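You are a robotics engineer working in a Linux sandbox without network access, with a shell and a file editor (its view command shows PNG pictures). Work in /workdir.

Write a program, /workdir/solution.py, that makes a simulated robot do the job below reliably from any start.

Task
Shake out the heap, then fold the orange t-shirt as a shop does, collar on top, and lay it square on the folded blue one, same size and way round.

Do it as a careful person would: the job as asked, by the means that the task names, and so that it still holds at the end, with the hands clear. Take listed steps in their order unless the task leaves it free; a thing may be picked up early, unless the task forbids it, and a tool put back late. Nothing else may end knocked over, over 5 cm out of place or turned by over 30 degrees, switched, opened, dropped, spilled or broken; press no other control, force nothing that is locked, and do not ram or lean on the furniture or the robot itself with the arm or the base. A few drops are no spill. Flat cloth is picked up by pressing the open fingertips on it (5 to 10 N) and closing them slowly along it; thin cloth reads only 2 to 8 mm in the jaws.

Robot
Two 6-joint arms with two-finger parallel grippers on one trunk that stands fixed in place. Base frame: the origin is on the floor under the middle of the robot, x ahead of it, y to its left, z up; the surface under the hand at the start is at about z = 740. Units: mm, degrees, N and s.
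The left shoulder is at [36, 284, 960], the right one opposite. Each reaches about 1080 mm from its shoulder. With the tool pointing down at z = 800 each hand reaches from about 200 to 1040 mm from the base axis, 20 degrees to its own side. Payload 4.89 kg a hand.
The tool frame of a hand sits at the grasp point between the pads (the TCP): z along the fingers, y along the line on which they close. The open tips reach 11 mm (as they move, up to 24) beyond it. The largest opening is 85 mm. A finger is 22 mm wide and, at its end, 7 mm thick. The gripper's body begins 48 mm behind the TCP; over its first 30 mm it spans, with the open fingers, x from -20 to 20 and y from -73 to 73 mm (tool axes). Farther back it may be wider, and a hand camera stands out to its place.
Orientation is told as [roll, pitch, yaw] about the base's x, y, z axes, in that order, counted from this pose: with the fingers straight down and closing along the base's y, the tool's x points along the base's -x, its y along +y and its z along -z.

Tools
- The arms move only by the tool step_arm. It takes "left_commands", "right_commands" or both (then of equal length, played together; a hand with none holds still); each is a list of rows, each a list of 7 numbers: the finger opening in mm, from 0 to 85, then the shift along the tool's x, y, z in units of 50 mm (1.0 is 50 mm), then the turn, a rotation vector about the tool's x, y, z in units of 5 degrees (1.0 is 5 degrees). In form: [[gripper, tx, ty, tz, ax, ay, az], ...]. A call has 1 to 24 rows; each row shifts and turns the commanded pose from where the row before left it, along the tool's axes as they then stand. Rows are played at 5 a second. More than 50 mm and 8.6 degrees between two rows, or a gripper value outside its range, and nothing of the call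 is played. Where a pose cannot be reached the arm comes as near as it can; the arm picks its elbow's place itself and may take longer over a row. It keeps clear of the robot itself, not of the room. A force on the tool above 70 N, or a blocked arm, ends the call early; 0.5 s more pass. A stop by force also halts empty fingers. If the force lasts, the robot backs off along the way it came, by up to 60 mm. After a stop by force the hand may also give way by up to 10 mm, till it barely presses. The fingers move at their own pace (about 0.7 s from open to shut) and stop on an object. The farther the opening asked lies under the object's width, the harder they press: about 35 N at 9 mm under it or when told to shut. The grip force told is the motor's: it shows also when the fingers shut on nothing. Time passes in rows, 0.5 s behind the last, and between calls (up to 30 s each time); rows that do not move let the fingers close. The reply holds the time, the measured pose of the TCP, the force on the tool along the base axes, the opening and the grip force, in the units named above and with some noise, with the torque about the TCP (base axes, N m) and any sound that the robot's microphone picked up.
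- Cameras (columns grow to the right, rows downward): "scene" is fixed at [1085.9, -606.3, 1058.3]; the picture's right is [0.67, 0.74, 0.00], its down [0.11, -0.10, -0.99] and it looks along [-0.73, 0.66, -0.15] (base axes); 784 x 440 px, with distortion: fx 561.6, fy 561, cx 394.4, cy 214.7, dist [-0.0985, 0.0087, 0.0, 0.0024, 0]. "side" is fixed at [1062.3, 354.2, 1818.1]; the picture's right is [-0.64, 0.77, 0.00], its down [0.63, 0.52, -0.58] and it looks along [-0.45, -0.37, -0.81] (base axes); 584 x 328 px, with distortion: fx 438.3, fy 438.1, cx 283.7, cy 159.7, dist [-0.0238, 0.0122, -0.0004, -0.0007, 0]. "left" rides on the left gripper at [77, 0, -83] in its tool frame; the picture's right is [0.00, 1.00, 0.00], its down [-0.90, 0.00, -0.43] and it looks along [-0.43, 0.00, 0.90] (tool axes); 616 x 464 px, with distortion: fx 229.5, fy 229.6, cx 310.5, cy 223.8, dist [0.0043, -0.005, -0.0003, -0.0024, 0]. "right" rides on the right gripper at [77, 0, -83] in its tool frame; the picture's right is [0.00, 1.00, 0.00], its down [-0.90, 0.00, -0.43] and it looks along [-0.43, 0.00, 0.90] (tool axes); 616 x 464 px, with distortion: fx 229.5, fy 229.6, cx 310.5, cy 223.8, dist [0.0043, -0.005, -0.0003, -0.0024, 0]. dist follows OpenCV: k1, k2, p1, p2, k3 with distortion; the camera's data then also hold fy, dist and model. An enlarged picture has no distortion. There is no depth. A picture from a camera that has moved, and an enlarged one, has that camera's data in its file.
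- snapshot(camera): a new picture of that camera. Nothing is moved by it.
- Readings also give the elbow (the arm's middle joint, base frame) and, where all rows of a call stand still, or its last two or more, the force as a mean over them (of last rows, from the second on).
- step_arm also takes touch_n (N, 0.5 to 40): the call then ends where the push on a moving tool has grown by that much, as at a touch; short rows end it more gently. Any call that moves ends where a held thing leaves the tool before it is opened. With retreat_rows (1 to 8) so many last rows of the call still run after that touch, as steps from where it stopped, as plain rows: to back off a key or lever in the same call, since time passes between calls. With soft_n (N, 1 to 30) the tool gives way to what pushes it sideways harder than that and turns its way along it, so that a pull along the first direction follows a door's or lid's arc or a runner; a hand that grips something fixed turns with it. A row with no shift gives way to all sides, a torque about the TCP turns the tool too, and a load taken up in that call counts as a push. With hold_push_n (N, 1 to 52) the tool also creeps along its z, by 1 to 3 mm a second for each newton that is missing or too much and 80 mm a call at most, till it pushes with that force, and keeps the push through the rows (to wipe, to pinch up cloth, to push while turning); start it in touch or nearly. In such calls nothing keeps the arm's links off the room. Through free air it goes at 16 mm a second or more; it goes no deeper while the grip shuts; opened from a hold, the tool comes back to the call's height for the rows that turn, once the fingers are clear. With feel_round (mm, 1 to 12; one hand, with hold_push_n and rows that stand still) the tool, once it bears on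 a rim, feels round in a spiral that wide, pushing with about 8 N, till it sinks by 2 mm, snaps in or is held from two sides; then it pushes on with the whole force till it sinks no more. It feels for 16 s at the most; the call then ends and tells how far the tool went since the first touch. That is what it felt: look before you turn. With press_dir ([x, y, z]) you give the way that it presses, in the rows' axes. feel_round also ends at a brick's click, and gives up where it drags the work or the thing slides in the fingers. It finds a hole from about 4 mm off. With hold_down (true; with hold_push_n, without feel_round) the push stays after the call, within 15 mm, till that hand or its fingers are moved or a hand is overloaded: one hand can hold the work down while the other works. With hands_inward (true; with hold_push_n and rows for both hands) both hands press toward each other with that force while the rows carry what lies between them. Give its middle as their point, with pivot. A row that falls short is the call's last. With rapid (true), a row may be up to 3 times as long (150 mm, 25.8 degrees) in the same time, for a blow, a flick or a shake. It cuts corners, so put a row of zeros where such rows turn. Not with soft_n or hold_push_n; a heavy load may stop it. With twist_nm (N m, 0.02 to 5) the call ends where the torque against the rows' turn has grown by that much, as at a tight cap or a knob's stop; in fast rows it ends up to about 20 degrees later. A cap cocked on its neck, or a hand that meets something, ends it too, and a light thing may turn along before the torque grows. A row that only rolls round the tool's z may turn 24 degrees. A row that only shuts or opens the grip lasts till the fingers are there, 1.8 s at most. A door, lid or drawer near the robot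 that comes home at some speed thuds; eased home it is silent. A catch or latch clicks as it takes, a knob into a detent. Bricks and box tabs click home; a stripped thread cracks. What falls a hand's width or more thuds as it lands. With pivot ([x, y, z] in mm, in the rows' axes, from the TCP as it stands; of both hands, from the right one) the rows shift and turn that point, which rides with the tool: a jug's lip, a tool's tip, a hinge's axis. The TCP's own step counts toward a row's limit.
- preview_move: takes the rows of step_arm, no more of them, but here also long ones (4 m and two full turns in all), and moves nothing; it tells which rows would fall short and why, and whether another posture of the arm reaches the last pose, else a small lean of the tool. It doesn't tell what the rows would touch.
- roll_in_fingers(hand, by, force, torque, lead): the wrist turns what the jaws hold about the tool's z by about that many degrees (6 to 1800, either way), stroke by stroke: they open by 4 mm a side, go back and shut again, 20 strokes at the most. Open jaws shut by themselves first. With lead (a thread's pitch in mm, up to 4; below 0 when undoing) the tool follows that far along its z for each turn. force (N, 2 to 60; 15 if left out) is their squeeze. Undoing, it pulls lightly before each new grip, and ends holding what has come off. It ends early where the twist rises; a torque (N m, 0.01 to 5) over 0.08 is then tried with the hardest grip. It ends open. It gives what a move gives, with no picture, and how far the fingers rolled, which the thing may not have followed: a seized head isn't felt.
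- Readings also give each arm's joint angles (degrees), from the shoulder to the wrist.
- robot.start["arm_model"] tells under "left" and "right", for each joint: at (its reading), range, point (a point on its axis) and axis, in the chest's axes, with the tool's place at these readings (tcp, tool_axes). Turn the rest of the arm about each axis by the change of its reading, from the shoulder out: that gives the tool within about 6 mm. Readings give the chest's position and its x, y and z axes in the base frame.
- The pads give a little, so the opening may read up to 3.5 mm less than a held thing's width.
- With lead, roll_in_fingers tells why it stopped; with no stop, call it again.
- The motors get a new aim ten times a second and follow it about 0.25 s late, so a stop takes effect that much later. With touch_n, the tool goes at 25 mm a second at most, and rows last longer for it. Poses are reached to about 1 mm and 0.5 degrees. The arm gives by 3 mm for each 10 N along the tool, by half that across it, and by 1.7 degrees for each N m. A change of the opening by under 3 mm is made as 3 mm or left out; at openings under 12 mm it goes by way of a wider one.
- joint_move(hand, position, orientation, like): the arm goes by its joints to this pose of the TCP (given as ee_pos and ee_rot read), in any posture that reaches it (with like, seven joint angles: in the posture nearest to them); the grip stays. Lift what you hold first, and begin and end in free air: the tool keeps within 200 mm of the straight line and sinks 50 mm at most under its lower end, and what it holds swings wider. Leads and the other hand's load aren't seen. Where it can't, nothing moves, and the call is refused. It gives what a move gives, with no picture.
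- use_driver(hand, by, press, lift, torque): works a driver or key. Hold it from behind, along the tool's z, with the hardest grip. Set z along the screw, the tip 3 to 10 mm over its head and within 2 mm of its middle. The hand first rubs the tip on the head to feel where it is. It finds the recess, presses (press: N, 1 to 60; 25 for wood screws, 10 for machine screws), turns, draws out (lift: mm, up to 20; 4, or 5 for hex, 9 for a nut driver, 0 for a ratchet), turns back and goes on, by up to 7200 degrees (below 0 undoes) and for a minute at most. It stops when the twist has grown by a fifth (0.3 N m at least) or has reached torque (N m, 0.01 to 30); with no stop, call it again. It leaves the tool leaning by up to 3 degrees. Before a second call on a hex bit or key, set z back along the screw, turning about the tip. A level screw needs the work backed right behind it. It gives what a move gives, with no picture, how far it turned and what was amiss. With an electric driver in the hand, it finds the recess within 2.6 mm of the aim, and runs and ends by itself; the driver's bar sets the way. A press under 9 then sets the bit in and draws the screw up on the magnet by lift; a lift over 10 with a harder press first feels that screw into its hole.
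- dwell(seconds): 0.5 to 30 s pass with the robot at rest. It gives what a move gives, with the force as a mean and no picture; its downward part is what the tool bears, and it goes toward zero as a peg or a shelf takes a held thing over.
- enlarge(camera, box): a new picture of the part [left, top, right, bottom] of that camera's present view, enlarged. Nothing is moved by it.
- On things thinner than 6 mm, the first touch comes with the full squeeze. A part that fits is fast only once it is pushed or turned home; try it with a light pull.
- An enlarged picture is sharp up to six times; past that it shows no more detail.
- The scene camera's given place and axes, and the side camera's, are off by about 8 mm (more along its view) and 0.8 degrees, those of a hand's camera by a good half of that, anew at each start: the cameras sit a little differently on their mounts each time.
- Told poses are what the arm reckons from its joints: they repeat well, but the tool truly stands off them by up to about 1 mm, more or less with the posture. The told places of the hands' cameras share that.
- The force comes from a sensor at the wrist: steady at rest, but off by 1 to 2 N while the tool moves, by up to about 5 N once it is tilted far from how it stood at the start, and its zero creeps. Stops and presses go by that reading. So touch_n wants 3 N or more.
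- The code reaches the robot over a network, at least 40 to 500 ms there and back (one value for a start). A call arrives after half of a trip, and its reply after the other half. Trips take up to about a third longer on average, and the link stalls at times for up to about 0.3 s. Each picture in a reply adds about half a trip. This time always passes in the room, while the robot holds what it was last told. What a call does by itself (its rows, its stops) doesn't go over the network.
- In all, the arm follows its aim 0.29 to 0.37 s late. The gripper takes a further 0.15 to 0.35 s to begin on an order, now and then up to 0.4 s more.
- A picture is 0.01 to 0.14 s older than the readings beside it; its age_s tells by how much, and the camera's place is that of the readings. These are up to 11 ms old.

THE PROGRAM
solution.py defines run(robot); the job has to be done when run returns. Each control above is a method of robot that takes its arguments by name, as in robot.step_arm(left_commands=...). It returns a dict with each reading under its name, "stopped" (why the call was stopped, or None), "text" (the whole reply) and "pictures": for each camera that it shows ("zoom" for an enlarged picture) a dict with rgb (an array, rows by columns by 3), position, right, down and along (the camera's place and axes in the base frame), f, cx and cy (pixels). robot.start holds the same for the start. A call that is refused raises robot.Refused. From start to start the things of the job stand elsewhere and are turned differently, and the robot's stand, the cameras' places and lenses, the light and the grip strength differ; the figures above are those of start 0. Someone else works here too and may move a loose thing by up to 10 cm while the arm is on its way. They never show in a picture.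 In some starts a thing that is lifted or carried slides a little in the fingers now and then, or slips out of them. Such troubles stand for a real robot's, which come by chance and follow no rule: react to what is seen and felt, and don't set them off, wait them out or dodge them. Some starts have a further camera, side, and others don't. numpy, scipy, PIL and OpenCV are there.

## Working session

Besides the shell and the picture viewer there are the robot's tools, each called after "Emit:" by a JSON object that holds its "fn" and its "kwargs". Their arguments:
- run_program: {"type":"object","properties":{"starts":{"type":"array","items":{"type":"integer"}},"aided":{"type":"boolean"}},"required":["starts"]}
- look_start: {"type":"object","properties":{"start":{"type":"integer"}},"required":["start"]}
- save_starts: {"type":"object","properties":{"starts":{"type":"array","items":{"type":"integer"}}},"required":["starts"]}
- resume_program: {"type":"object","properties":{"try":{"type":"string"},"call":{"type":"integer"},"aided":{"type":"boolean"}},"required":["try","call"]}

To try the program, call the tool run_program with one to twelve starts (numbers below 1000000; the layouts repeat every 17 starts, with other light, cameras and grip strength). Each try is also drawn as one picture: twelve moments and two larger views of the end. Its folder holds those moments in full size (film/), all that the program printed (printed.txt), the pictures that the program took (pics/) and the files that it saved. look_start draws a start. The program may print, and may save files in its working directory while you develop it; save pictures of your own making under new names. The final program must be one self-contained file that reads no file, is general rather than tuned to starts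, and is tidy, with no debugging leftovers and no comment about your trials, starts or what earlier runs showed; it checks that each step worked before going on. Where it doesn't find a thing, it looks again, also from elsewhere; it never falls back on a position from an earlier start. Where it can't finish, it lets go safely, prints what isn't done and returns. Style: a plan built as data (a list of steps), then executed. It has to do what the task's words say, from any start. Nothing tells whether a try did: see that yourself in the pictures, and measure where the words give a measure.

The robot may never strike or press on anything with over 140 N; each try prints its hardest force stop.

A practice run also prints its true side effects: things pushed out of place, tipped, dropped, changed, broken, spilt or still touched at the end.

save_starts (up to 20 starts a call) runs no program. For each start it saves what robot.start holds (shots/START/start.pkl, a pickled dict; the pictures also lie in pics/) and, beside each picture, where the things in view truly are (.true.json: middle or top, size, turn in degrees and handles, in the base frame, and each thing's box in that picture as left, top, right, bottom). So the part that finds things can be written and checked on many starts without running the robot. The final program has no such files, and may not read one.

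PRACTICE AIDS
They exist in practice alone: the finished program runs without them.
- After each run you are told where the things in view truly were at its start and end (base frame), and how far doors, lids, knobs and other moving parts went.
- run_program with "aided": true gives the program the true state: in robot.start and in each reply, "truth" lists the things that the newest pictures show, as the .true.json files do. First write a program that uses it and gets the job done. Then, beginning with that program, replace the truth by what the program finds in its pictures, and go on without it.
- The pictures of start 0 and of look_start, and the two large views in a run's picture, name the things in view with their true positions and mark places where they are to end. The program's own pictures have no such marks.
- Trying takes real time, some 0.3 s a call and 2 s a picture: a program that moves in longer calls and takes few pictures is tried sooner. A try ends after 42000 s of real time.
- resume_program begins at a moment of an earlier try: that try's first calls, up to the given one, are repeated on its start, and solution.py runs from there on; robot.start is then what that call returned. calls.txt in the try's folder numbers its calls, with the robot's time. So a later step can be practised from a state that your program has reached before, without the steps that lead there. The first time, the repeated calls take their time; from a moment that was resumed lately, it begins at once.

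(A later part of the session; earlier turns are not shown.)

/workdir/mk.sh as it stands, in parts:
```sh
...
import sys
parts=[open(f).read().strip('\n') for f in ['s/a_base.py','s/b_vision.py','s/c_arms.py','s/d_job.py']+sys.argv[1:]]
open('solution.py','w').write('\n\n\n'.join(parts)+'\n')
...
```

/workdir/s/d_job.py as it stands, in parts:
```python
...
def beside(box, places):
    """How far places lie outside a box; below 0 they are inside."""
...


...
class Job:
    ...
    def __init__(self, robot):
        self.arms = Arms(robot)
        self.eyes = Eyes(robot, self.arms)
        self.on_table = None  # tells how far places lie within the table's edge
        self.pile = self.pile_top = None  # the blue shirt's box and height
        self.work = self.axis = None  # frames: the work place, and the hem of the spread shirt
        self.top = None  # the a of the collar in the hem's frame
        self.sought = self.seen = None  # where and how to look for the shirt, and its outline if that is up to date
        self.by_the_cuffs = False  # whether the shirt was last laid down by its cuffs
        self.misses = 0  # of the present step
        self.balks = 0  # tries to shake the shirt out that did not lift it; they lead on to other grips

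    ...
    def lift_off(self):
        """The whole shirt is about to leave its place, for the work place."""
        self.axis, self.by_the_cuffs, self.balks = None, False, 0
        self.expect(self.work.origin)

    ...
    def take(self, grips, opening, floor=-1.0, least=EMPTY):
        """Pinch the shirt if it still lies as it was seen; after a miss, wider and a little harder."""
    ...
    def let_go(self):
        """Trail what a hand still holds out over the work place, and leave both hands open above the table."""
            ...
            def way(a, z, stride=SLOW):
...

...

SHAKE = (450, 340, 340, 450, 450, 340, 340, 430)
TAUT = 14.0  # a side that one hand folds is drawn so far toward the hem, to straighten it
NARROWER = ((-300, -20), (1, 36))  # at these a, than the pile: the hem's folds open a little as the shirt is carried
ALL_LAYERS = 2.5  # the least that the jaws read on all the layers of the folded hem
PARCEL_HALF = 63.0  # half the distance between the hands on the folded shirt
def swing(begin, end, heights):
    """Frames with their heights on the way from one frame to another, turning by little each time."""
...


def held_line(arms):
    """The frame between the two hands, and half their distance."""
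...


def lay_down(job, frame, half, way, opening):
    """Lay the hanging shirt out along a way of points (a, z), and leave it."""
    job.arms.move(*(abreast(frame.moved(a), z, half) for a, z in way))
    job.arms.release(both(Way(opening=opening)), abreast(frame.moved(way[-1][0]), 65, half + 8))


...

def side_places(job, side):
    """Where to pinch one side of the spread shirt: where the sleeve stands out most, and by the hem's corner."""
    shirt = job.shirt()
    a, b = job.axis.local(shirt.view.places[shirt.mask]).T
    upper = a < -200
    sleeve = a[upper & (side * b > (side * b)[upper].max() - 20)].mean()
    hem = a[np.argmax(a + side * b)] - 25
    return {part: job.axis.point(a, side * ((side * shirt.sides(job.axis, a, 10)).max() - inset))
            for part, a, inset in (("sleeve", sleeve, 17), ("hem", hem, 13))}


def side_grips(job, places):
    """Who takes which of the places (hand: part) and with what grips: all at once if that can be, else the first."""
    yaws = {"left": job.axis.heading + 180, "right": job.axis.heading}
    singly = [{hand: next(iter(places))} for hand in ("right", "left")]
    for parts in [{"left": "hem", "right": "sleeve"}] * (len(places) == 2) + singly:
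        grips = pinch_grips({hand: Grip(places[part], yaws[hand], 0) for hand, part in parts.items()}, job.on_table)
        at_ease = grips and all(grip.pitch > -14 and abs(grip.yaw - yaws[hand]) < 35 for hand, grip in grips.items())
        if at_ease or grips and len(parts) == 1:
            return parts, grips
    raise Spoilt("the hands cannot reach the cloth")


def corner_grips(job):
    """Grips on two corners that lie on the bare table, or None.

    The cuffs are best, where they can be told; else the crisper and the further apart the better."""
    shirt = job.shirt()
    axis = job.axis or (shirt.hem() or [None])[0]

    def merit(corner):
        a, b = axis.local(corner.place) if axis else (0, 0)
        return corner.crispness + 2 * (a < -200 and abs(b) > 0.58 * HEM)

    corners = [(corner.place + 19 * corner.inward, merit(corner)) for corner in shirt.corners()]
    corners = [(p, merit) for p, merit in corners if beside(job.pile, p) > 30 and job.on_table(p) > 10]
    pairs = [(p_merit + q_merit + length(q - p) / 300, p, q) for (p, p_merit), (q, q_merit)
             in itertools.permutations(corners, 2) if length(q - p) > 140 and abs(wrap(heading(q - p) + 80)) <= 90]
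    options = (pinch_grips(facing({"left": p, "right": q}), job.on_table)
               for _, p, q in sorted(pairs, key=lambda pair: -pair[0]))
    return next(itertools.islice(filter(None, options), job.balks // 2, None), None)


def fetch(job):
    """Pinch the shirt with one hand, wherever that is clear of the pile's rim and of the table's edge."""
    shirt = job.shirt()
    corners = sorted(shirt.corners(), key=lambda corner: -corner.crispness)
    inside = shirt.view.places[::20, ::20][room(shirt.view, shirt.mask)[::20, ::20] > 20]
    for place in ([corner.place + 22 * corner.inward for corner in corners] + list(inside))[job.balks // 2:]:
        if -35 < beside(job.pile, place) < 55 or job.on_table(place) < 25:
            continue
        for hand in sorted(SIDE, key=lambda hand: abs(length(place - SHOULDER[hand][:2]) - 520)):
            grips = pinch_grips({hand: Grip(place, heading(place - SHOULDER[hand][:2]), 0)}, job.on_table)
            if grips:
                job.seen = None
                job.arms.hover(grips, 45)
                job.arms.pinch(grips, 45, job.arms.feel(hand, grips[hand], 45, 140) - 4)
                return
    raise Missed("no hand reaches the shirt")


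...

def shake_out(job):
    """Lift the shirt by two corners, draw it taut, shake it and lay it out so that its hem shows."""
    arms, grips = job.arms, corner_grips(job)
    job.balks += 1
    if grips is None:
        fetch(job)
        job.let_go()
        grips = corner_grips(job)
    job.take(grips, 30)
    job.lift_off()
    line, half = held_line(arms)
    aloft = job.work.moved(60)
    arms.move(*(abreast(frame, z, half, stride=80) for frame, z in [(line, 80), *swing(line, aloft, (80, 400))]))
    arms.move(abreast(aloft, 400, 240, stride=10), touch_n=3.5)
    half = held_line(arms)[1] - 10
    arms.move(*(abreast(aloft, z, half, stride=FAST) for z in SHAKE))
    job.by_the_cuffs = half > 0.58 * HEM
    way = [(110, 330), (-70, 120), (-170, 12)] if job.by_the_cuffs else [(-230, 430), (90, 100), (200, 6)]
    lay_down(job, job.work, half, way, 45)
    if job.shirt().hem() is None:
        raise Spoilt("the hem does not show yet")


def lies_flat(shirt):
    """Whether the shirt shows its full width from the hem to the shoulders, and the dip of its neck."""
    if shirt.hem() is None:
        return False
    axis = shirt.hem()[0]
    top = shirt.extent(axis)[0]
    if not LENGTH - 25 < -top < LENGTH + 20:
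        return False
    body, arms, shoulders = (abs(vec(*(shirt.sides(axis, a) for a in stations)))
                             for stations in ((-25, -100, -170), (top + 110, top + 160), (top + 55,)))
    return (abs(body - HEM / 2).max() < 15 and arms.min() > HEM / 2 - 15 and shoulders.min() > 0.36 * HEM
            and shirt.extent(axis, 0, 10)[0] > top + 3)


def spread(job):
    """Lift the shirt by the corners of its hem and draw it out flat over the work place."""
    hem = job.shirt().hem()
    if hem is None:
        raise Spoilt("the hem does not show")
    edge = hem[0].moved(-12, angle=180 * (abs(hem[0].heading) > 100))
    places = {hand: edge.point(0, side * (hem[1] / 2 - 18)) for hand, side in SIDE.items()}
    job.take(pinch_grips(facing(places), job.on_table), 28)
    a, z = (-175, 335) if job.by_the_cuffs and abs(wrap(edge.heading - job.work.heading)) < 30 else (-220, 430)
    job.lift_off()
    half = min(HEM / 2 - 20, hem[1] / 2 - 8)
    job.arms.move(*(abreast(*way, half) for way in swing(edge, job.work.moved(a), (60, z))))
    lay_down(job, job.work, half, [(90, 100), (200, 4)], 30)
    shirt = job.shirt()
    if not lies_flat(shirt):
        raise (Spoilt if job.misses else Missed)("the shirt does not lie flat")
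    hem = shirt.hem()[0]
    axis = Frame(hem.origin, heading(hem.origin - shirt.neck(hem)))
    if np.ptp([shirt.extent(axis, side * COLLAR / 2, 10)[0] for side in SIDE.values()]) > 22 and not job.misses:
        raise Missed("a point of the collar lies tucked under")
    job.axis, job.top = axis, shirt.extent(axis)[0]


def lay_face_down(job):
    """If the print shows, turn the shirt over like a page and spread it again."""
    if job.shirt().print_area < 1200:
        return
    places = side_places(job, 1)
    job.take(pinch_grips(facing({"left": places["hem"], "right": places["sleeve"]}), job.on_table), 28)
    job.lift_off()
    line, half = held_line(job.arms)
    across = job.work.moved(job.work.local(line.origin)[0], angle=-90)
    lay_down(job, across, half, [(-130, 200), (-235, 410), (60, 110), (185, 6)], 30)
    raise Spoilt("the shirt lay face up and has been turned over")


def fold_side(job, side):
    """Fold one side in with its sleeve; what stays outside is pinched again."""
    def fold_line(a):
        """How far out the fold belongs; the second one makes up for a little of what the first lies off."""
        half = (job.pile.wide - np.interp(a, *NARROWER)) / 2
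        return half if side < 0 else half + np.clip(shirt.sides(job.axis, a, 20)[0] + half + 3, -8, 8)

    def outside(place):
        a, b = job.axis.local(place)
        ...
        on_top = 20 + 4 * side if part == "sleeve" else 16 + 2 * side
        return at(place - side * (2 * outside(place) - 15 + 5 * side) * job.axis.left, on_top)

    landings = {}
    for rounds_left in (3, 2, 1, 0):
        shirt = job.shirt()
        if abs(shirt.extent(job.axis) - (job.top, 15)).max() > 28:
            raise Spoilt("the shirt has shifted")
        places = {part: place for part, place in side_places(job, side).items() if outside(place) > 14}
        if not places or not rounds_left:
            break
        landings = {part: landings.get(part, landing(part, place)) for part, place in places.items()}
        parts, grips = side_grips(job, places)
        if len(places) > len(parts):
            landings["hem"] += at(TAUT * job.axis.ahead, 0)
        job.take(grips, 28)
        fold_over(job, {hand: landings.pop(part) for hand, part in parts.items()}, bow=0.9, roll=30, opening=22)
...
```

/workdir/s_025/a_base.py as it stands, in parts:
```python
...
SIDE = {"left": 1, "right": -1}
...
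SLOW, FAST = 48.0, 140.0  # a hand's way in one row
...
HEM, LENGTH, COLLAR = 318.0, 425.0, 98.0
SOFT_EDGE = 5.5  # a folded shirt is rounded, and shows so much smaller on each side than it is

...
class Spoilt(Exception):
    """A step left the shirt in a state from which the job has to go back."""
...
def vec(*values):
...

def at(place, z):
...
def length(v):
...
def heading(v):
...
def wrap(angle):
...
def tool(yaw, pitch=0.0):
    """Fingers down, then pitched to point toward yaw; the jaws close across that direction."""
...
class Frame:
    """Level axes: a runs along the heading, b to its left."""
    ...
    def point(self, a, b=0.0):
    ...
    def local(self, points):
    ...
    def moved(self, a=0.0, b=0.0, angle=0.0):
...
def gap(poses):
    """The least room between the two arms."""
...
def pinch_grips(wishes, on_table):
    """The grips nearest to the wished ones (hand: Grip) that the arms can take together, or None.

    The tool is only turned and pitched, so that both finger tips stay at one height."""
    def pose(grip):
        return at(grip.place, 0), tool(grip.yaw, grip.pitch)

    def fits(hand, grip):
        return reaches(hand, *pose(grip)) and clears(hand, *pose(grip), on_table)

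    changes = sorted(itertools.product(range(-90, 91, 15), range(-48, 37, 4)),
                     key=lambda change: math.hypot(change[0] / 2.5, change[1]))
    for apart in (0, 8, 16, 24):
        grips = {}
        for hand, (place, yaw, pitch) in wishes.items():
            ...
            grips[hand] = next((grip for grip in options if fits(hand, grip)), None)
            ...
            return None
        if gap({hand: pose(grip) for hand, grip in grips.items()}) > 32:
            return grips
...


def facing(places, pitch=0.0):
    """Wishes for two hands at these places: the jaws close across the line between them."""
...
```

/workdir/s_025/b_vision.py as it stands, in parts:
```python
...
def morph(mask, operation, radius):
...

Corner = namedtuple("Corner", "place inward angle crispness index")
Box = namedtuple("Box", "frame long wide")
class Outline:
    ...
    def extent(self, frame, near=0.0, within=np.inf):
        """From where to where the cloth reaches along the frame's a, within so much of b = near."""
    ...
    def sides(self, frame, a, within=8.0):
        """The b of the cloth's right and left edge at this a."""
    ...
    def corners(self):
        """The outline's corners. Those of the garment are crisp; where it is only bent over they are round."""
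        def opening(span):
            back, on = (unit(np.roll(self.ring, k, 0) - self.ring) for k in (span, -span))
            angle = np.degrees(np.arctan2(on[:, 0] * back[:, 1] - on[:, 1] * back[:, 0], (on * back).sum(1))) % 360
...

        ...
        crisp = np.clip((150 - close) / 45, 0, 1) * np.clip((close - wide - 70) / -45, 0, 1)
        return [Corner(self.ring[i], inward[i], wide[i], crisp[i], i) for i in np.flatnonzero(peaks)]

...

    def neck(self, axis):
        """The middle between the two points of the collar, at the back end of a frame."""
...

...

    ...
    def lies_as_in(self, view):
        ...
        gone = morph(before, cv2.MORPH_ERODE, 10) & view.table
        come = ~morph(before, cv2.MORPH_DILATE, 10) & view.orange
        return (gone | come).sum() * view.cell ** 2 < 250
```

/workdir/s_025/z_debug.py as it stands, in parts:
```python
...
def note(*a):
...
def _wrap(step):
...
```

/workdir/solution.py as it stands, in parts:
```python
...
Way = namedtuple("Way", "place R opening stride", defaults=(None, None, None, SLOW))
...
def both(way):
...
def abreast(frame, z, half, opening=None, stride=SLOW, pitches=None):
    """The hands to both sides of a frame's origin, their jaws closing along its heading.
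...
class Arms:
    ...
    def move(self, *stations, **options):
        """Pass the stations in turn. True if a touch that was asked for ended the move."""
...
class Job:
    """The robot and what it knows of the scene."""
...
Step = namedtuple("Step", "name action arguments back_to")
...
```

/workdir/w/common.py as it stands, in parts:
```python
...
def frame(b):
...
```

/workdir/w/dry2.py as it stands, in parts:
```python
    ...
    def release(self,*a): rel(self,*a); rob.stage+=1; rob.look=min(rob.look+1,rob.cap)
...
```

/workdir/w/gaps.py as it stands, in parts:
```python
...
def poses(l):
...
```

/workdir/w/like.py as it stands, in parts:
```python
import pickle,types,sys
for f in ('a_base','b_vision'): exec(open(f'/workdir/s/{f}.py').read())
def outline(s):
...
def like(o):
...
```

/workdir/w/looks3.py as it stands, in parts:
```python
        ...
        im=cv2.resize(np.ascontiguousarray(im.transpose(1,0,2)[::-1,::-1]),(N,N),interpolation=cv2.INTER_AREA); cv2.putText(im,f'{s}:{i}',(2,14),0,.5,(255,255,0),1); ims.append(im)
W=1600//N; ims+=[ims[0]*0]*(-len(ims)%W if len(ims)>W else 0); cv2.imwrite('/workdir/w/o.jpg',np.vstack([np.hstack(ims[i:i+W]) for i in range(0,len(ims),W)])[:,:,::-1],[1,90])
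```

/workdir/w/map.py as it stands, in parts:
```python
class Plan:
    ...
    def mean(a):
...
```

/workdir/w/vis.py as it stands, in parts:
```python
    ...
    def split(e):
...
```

```bash
cd /workdir && rm -rf s_026 && cp -r s s_026 && python - <<'E'
def edit(path, pairs):
    s=open(path).read()
    for old,new in pairs:
        if isinstance(old,tuple):
            i=s.index(old[0]); j=s.index(old[1],i); s=s[:i]+new+s[j:]
        else:
            assert s.count(old)==1,(s.count(old),old); s=s.replace(old,new)
    open(path,'w').write(s)
edit('s/a_base.py',[
('SOFT_EDGE = 5.5','SHAPE = (-430, -380, -310, -240, -205, 5), (60, 170, 235, 220, 165, 165)  # so far from the hem, half so wide\nSOFT_EDGE = 5.5'),
('''    def pose(grip):
        return at(grip.place, 0), tool(grip.yaw, grip.pitch)
''','''    def pose(grip, z=0):
        return at(grip.place, z), tool(grip.yaw, grip.pitch)
'''),
('''        if gap({hand: pose(grip) for hand, grip in grips.items()}) > 32:''','''        if all(gap({hand: pose(grip, z) for hand, grip in grips.items()}) > 32 for z in (0, 250)):'''),
('that the arms can take together, or None.','that the arms can take and lift together, or None.'),
])
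edit('s/b_vision.py',[
('''    def neck(self, axis):''','''    def likely_hem(self):
        """The frame of the hem; where that is ruffled, the one in which the shirt's shape fits best; or None."""
        def covered(frame):
            a, b = frame.local(places).T
            return np.mean(abs(b) < np.interp(a, *SHAPE, left=0, right=0))

        if self.hem():
            return self.hem()[0]
        places = self.view.places[::8, ::8][self.mask[::8, ::8]]
        frames = (Frame(places.mean(0), angle).moved(LENGTH / 2) for angle in range(0, 360, 5))
        return max(frames, key=covered) if self.area > 0.85 * HEM * LENGTH else None

    def neck(self, axis):'''),
('come = ~morph(before, cv2.MORPH_DILATE, 10) & view.orange','come = ~morph(before, cv2.MORPH_DILATE, 20) & view.orange'),
])
edit('s/d_job.py',[
('''        self.by_the_cuffs = False  # whether the shirt was last laid down by its cuffs
''','''        self.laid_by = None  # a frame on the edge by which the shaken shirt was laid down
        self.by_the_cuffs = False  # whether that edge is as long as from cuff to cuff
'''),
('self.axis, self.by_the_cuffs, self.balks = None, False, 0','self.axis, self.laid_by, self.by_the_cuffs, self.balks = None, None, False, 0'),
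('''SHAKE = (450, 340, 340, 450, 450, 340, 340, 430)
''','''SHAKE = (450, 340, 340, 450, 450, 340, 340, 430)
BACKWARD = ((110, 330), (-70, 120), (-170, 12))  # ways (a, z) on which the shaken shirt is laid out
FORWARD = ((-230, 430), (90, 100), (200, 6))
'''),
('''def lay_down(job, frame, half, way, opening):
    """Lay the hanging shirt out along a way of points (a, z), and leave it."""
    job.arms.move(*(abreast(frame.moved(a), z, half) for a, z in way))
    job.arms.release(both(Way(opening=opening)), abreast(frame.moved(way[-1][0]), 65, half + 8))
''','''def shake(job):
    """Lift the pinched shirt over the work place, draw it taut and shake it; tell half the hands' distance."""
    arms, aloft = job.arms, job.work.moved(60)
    job.lift_off()
    line, half = held_line(arms)
    arms.move(*(abreast(frame, z, half, stride=80) for frame, z in [(line, 80), *swing(line, aloft, (80, 400))]))
    arms.move(abreast(aloft, 400, 240, stride=10), touch_n=3.5)
    half = held_line(arms)[1] - 10
    arms.move(*(abreast(aloft, z, half, stride=FAST) for z in SHAKE))
    return half


def lay_down(job, half, way, opening):
    """Lay the hanging shirt out along a way of points (a, z) over the work place, and leave it."""
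    job.arms.move(*(abreast(job.work.moved(a), z, half) for a, z in way))
    job.laid_by = job.work.moved(way[-1][0])
    job.arms.release(both(Way(opening=opening)), abreast(job.laid_by, 65, half + 8))
'''),
(('def side_places(job, side):','def side_grips('),'''def side_places(shirt, axis, side):
    """Where to pinch one side of the spread shirt: where the sleeve stands out most, and by the hem's corner."""
    a, b = axis.local(shirt.view.places[shirt.mask]).T
    upper = a < -200
    sleeve = a[upper & (side * b > (side * b)[upper].max() - 20)].mean()
    hem = a[np.argmax(a + side * b)] - 25
    return {part: axis.point(a, side * ((side * shirt.sides(axis, a, 10)).max() - inset))
            for part, a, inset in (("sleeve", sleeve, 17), ("hem", hem, 13))}


'''),
(('def corner_grips(job):','def fetch(job):'),'''def corner_grips(job):
    """Grips on two corners that lie on the bare table, or None.

    The cuffs are best, where they can be told. Else the crisper and the further apart the better,
    with one of them well off the edge by which the shirt was last laid down."""
    def merit(pair):
        (p, p_merit), (q, q_merit) = pair
        afresh = abs(job.laid_by.local(vec(p, q))[:, 0]).max() if job.laid_by else 0
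        return p_merit + q_merit + length(q - p) / 300 + afresh / 200

    shirt = job.shirt()
    corners = [(corner.place + 19 * corner.inward, corner.crispness) for corner in shirt.corners()]
    axis = job.axis or shirt.likely_hem()
    if axis and shirt.extent(axis)[0] < -250:
        cuffs = (side_places(shirt, axis, side)["sleeve"] for side in SIDE.values())
        corners += [(p, 3) for p in cuffs if abs(axis.local(p)[1]) > 0.45 * HEM]
    corners = [corner for corner in corners if beside(job.pile, corner[0]) > 30 and job.on_table(corner[0]) > 10]
    options = (pinch_grips(facing({"left": p, "right": q}), job.on_table)
               for (p, _), (q, _) in sorted(itertools.permutations(corners, 2), key=merit, reverse=True)
               if length(q - p) > 140 and abs(wrap(heading(q - p) + 80)) <= 90)
    return next(itertools.islice(filter(None, options), job.balks // 2, None), None)


'''),
(('def shake_out(job):','def lies_flat('),'''def shake_out(job):
    """Lift the shirt by two corners, shake it and lay it out so that its hem shows."""
    grips = corner_grips(job)
    job.balks += 1
    if grips is None:
        fetch(job)
        job.let_go()
        grips = corner_grips(job)
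    job.take(grips, 30)
    half = shake(job)
    job.by_the_cuffs = half > 0.58 * HEM
    lay_down(job, half, BACKWARD if job.by_the_cuffs else FORWARD, 45)
    if job.shirt().hem() is None:
        raise Spoilt("the hem does not show yet")


'''),
('lay_down(job, job.work, half, [(90, 100), (200, 4)], 30)','lay_down(job, half, [(90, 100), (200, 4)], 30)'),
(('def lay_face_down(job):','def fold_side('),'''def lay_face_down(job):
    """If the print shows, lay the shirt down by one side, so that it turns over when it is spread again."""
    if job.shirt().print_area < 1200:
        return
    places = side_places(job.shirt(), job.axis, 1)
    job.take(pinch_grips(facing({"left": places["hem"], "right": places["sleeve"]}), job.on_table), 28)
    lay_down(job, shake(job), BACKWARD, 45)
    raise Spoilt("the shirt lies face up")


'''),
('for part, place in side_places(job, side).items()','for part, place in side_places(shirt, job.axis, side).items()'),
])
E
sed -i 's/cv2.MORPH_DILATE, 10) & view.orange/cv2.MORPH_DILATE, 20) \& view.orange/' s/z_debug.py
./mk.sh && awk 'length>120' solution.py; cat > w/gaps3.py <<'E'
exec(open('/workdir/w/gaps.py').read().split("if __name__")[0])
for f in sorted(glob.glob('/workdir/runs/02[0-6]*/log.txt')):
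    L=open(f).read().split('\n'); step=None
    for i,l in enumerate(L[:-1]):
        if l.startswith('STEP'): step=l[5:]
        if '|l' in l and 'glance' in L[i+1] and 'glance' in L[i+2]:
            P=poses(l); g=[round(gap({h:(at(p,z),R) for h,(p,R) in P.items()})) for z in (0,150,250)]
            if g[2]<g[0]-2 and g[2]<60: print(f.split('/')[-2],step,g)
E
python w/gaps3.py; cat w/dry2.py | head -60
```

```text
026_start15 shake out the heap [92, 69, 56]
026_start15 shake out the heap [91, 68, 55]
026_start16 shake out the heap [62, 60, 39]
# kinematic dry run with recorded pictures: dry2.py START...
import sys,pickle,json,glob,os,time
src=open('/workdir/solution.py').read()
IMS=[]
def one(s):
    G={}; exec(compile(src,'solution.py','exec'),G); globals().update({k:v for k,v in G.items() if not k.startswith('__')})
    f=[f for f in sorted(glob.glob(f'/workdir/runs/0*_start{s}/survey.pkl'))][-1]; d=pickle.load(open(f,'rb'))
    shots=d if isinstance(d,list) else [(h,d['start']['pictures'][h]) for h in SIDE]+[(h,v[h]) for v in d['views'] for h in SIDE]
    st=pickle.load(open(f'/workdir/shots/{s%17}/start.pkl','rb')); T={}; st['pictures'].update(shots[:2])
    for f in glob.glob(f'/workdir/shots/{s%17}/pics/*.true.json'):
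        for t in json.load(open(f))['things']: T[t['name']]=t
    B=T.get('folded blue t-shirt'); O=T['orange t-shirt']
    L=[dict(p,position=np.array(p['position'])-740*UP) for p in pickle.load(open('/workdir/runs/010_start3/looks.pkl','rb'))]
    def moved(p,A,Bf):
        R=turned((Bf.heading-A.heading)*UP); q=dict(p,position=R@(p['position']-at(A.origin,0))+at(Bf.origin,0))
        for k in ('right','down','along'): q[k]=R@np.array(p[k])
        return q
    class R:
        start=st
        class Refused(Exception): pass
        def __init__(s):
            s.r=dict(st); s.t=0; s.n=0; s.q=list(shots[2:]); s.stage=s.look=0; s.bad={}
            s.p={h:(np.array(st[h+'_ee_pos']),Rotation.from_euler('xyz',st[h+'_ee_rot'],degrees=True).as_matrix()@tool(0)) for h in SIDE}
        def step_arm(s,rapid=False,touch_n=None,**kw):
            n=len(kw['left_commands']); assert 0<n<=24; stop=None
            for i in range(n):
                for h in s.p:
                    r=np.array(kw[h+'_commands'][i]); p,Q=s.p[h]; k=3 if rapid else 1
                    assert np.linalg.norm(r[1:4])<=k and np.linalg.norm(r[4:])*5<=8.6*k,r
                    s.p[h]=(p+Q@r[1:4]*50,Q@turned(r[4:]*5)); s.r[h+'_grip_width']=max(r[0],3.)
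                tp={h:(p+24*Q[:,2]-740*UP,Q) for h,(p,Q) in s.p.items()}
                g=gap(tp); S=[stretch(h,*tp[h]) for h in tp]
                if g<30 or max(S)>812 or min(S)<168 or not all(reaches(h,*tp[h]) or stretch(h,*tp[h])>800 for h in tp): s.bad.setdefault((s.stage,s.n),[]).append((round(g),round(min(S)),round(max(S))))
                s.t+=.2
                if touch_n==6 and min(tp[h][0][2] for h in tp)<0 or touch_n==3.5 and length(tp['left'][0]-tp['right'][0])>430: stop='touch'; break
            s.t+=.7; s.n+=1
            for h,(p,Q) in s.p.items():
                s.r[h+'_ee_pos']=p.tolist(); s.r[h+'_ee_rot']=Rotation.from_matrix(Q@tool(0)).as_euler('xyz',degrees=True).tolist()
            s.r.update(time_s=round(s.t,1),stopped=stop,text=''); return dict(s.r)
        def snapshot(s,camera):
            s.t+=.3
            if s.q: h,p=s.q.pop(0); assert h==camera; return {'pictures':{camera:p}}
            return {'pictures':{camera:dict(st['pictures'][camera],position=[5000,0,0])}}
        def enlarge(s,camera,box): s.t+=.3; return {'pictures':{'zoom':st['pictures'][camera]}}
    rob=R(); J=[]
    rel=Arms.release
    def release(self,*a): rel(self,*a); rob.stage+=1; rob.look=min(rob.look+1,rob.cap)
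    def cap(k,st):
        def f(job,*a): rob.cap=k; st.action(job,*a)
        return st._replace(action=f)
    G['PLAN']=[cap(k,st) for k,st in zip((0,1,2,2,3,4,5,6,6),PLAN)]
    Arms.release=release
    def measure_pile(job,middle):
        nonlocal B; B=B or dict(centre=middle.round().tolist(),yaw=-134)
        if 0: print('  find blue',middle.round(),B['centre'],'table',round(job.arms.table,1),{h:e.round(1).tolist() for h,e in job.eyes.errors.items()})
        J.append(job); pics(job.eyes,middle,440,2); job.pile=Box(Frame(B['centre'],B['yaw']+90),229,189); job.pile_top=50
    Job.measure_pile=measure_pile
    pics=Eyes.pictures
    oc=np.array(O['own_corners'])[:,:2]
    def pictures(self,middle,height,count=1):
```

```bash
cd /workdir && sed -i 's/# a frame on the edge by which the shaken shirt was laid down/# a frame on the edge by which the shirt was last laid down/' s/d_job.py && cat > w/pairs.py <<'E'
import re,time
exec(open('/workdir/w/like.py').read().split("if __name__")[0])
for f in ('c_arms','d_job'): exec(open(f'/workdir/s/{f}.py').read())
ims=[]; N=200
for s in S:
    o=outline(s); run=s['name'].split(':')[0].replace('_','_start'); log=open(f'/workdir/runs/{run}/log.txt').read()
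    m=re.search(r'work \[\s*(\S+)\s+(\S+?)\s*\] (\S+) pile \[\s*(\S+)\s+(\S+?)\s*\] (\S+)',log)
    if not m: continue
    v=list(map(float,m.groups())); job=types.SimpleNamespace(shirt=lambda:o,axis=None,laid_by=None,balks=0,work=Frame(v[:2],v[2]),pile=Box(Frame(v[3:5],v[5]),229,189),on_table=lambda p:np.full(np.shape(p)[:-1],999))
    if s['area']>60000:
        e=o.extent(job.work); job.laid_by=job.work.moved(-170 if np.ptp(o.sides(job.work,-165,25) if e[0]<-145 else [0])>350 else 200)
    t0=time.time(); g=corner_grips(job); dt=time.time()-t0
    if dt>2: print('slow',s['name'],dt)
    if s['name'][:3] in sys.argv[1:] and s['area']>38000 and (not o.hem() or s['area']<75000) and s['area']>45000:
        im=cv2.imdecode(s['jpg'],1); P=lambda x:tuple(((x-s['corner'])/2).astype(int).tolist())
        for h,k in (g or {}).items(): cv2.circle(im,P(k.place),9,(0,0,255) if h=='left' else (255,255,255),3)
        im=cv2.resize(np.ascontiguousarray(im.transpose(1,0,2)[::-1,::-1]),(N,N),interpolation=cv2.INTER_AREA); cv2.putText(im,s['name'],(2,14),0,.5,(255,255,0),1); ims.append(im)
W=8; ims+=[ims[0]*0]*(-len(ims)%W); cv2.imwrite('/workdir/w/o.jpg',np.vstack([np.hstack(ims[i:i+W]) for i in range(0,len(ims),W)])[:,:,::-1],[1,90])
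E
python w/pairs.py 026 017 016 && echo ok
```

```text
ok
```

View /workdir/w/o.jpg

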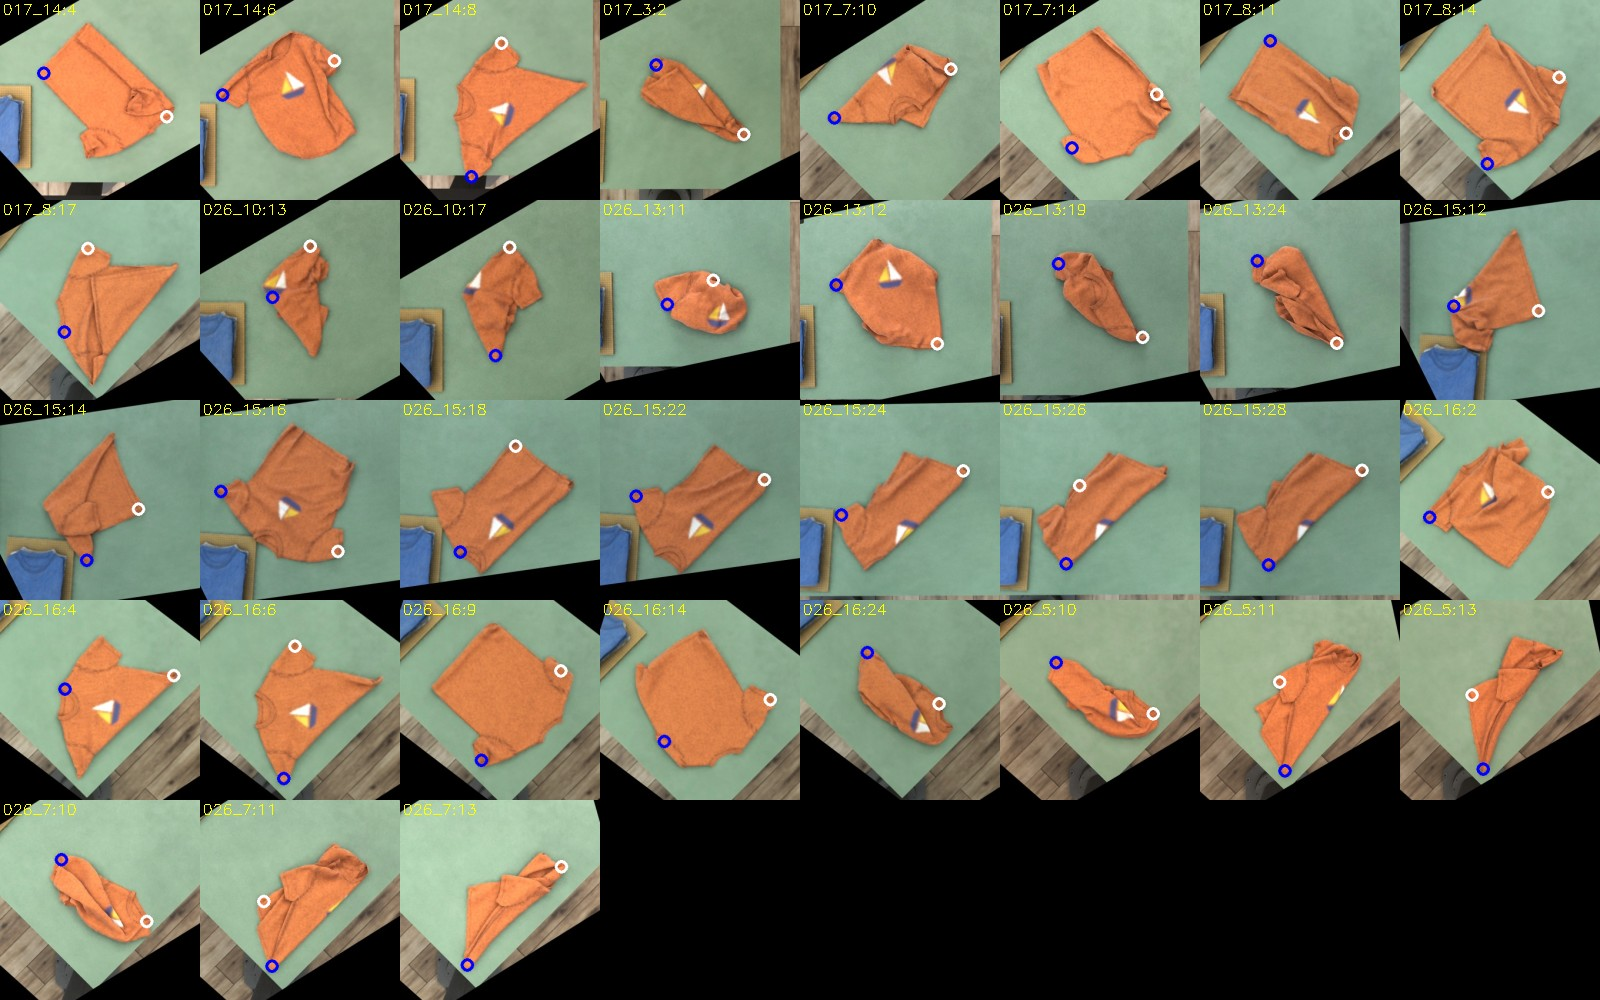

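```bash
cd /workdir && cat > w/ed2.py <<'E'
def edit(path, pairs):
    s=open(path).read()
    for old,new in pairs:
        if isinstance(old,tuple):
            i=s.index(old[0]); j=s.index(old[1],i); s=s[:i]+new+s[j:]
        else:
            assert s.count(old)==1,(s.count(old),old); s=s.replace(old,new)
    open(path,'w').write(s)
E
python - <<'E'
exec(open('/workdir/w/ed2.py').read())
edit('s/b_vision.py',[
('"place inward angle crispness index"','"place inward angle crispness jut index"'),
('''        """The outline's corners. Those of the garment are crisp; where it is only bent over they are round."""''',
'''        """The outline's corners. Those of the garment are crisp; where it is only bent over they are round.

        The cuffs and the ends of the hem also jut out at large, unlike the points of the collar."""'''),
('''        return [Corner(self.ring[i], inward[i], wide[i], crisp[i], i) for i in np.flatnonzero(peaks)]''',
'''        jut = np.clip((150 - opening(130)[0]) / 50, 0, 1)
        return [Corner(self.ring[i], inward[i], wide[i], crisp[i], jut[i], i) for i in np.flatnonzero(peaks)]'''),
])
edit('s/d_job.py',[
('''    The cuffs are best, where they can be told. Else the crisper and the further apart the better,
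    with one of them well off the edge by which the shirt was last laid down."""''',
'''    The cuffs are best, where they can be told. Else the crisper and the further apart the better; on a
    shirt that has been laid out they should jut out, and one should be off the edge that it was laid by."""'''),
('length(q - p) / 300 + afresh / 200','length(q - p) / 300 + min(afresh, 150) / 75'),
('''    corners = [(corner.place + 19 * corner.inward, corner.crispness) for corner in shirt.corners()]
''','''    corners = [(corner.place + 19 * corner.inward, corner.crispness + 1.5 * corner.jut * bool(job.laid_by))
               for corner in shirt.corners()]
'''),
('corners += [(p, 3) for p in cuffs','corners += [(p, 4) for p in cuffs'),
])
E
python w/pairs.py 026 017 016 && echo ok
```

```text
ok
```

View /workdir/w/o.jpg

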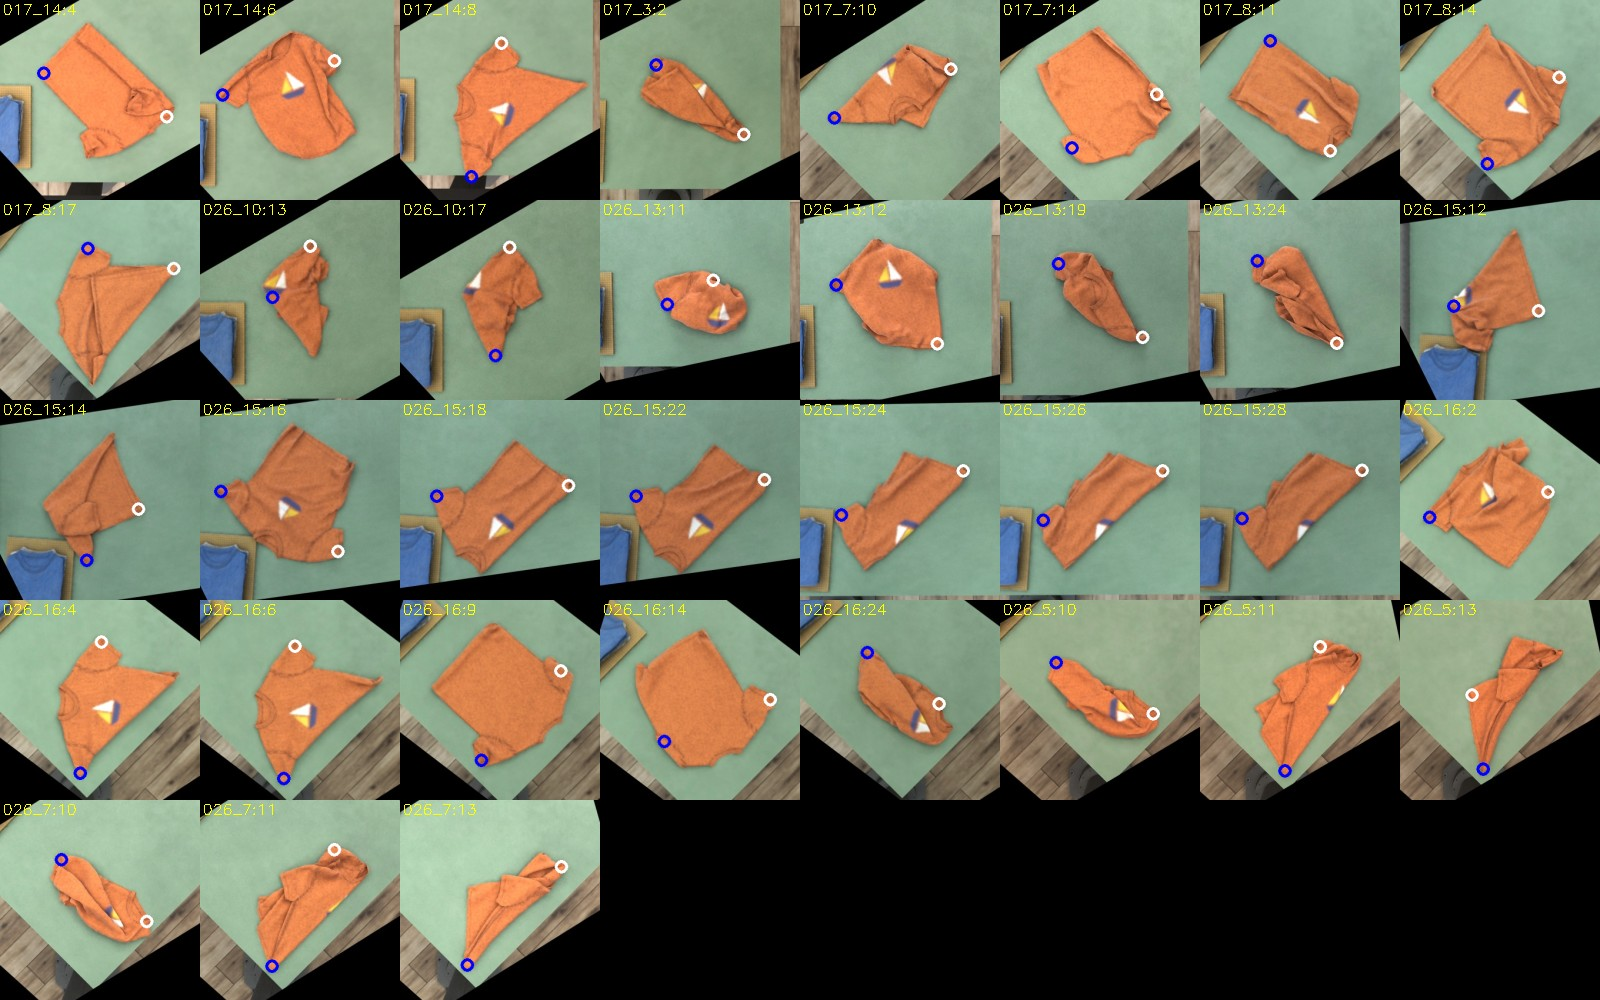

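```bash
cd /workdir && cat > s/x6.py <<'E'
import os, random
START = int(os.getcwd().split('start')[-1]); RND = random.Random(START); FLIP = [START % 17 in (1, 4, 10, 13, 15, 16)]
def crumple(job):
    print('>>> spread at', round(job.arms.reading['time_s'])); note('CYCLE', job.arms.reading['time_s'])
    if job.arms.reading['time_s'] > 290: job.arms.reading['time_s'] = 9999; raise Spoilt('end')
    if FLIP[0]:
        FLIP[0] = False; job.shirt().print_area = 5000; lay_face_down(job)
    job.balks = 2 * RND.randrange(12); fetch(job); raise Spoilt('crumpled')
def first(job):
    if not FLIP[0]: job.balks = 2 * RND.randrange(4); fetch(job); job.let_go()
def flip(job):
    if FLIP[0]: crumple(job)
PLAN = [PLAN[0], _wrap(Step('first', first, (), 'shake out the heap')), *PLAN[1:4], _wrap(Step('flip', flip, (), 'spread the shirt')), _wrap(Step('crumple', crumple, (), 'shake out the heap'))]
_lg = Job.let_go
def let_go(self):
    late = self.arms.reading['time_s'] == 9999; _lg(self)
    if late: self.arms.reading['time_s'] = 9999
Job.let_go = let_go
MOST_SETBACKS, MOST_SECONDS = 30, 350
E
./mk.sh s/z_debug.py s/x6.py && python -c "
G={}; exec(compile(open('solution.py').read(),'s','exec').__class__ and open('solution.py').read().replace('os.getcwd()','\"start3\"'),G); print([s.name for s in G['PLAN']])"; rm -f log.txt
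```

```text
['look round', 'first', 'shake out the heap', 'spread the shirt', 'lay it face down', 'flip', 'crumple']
```

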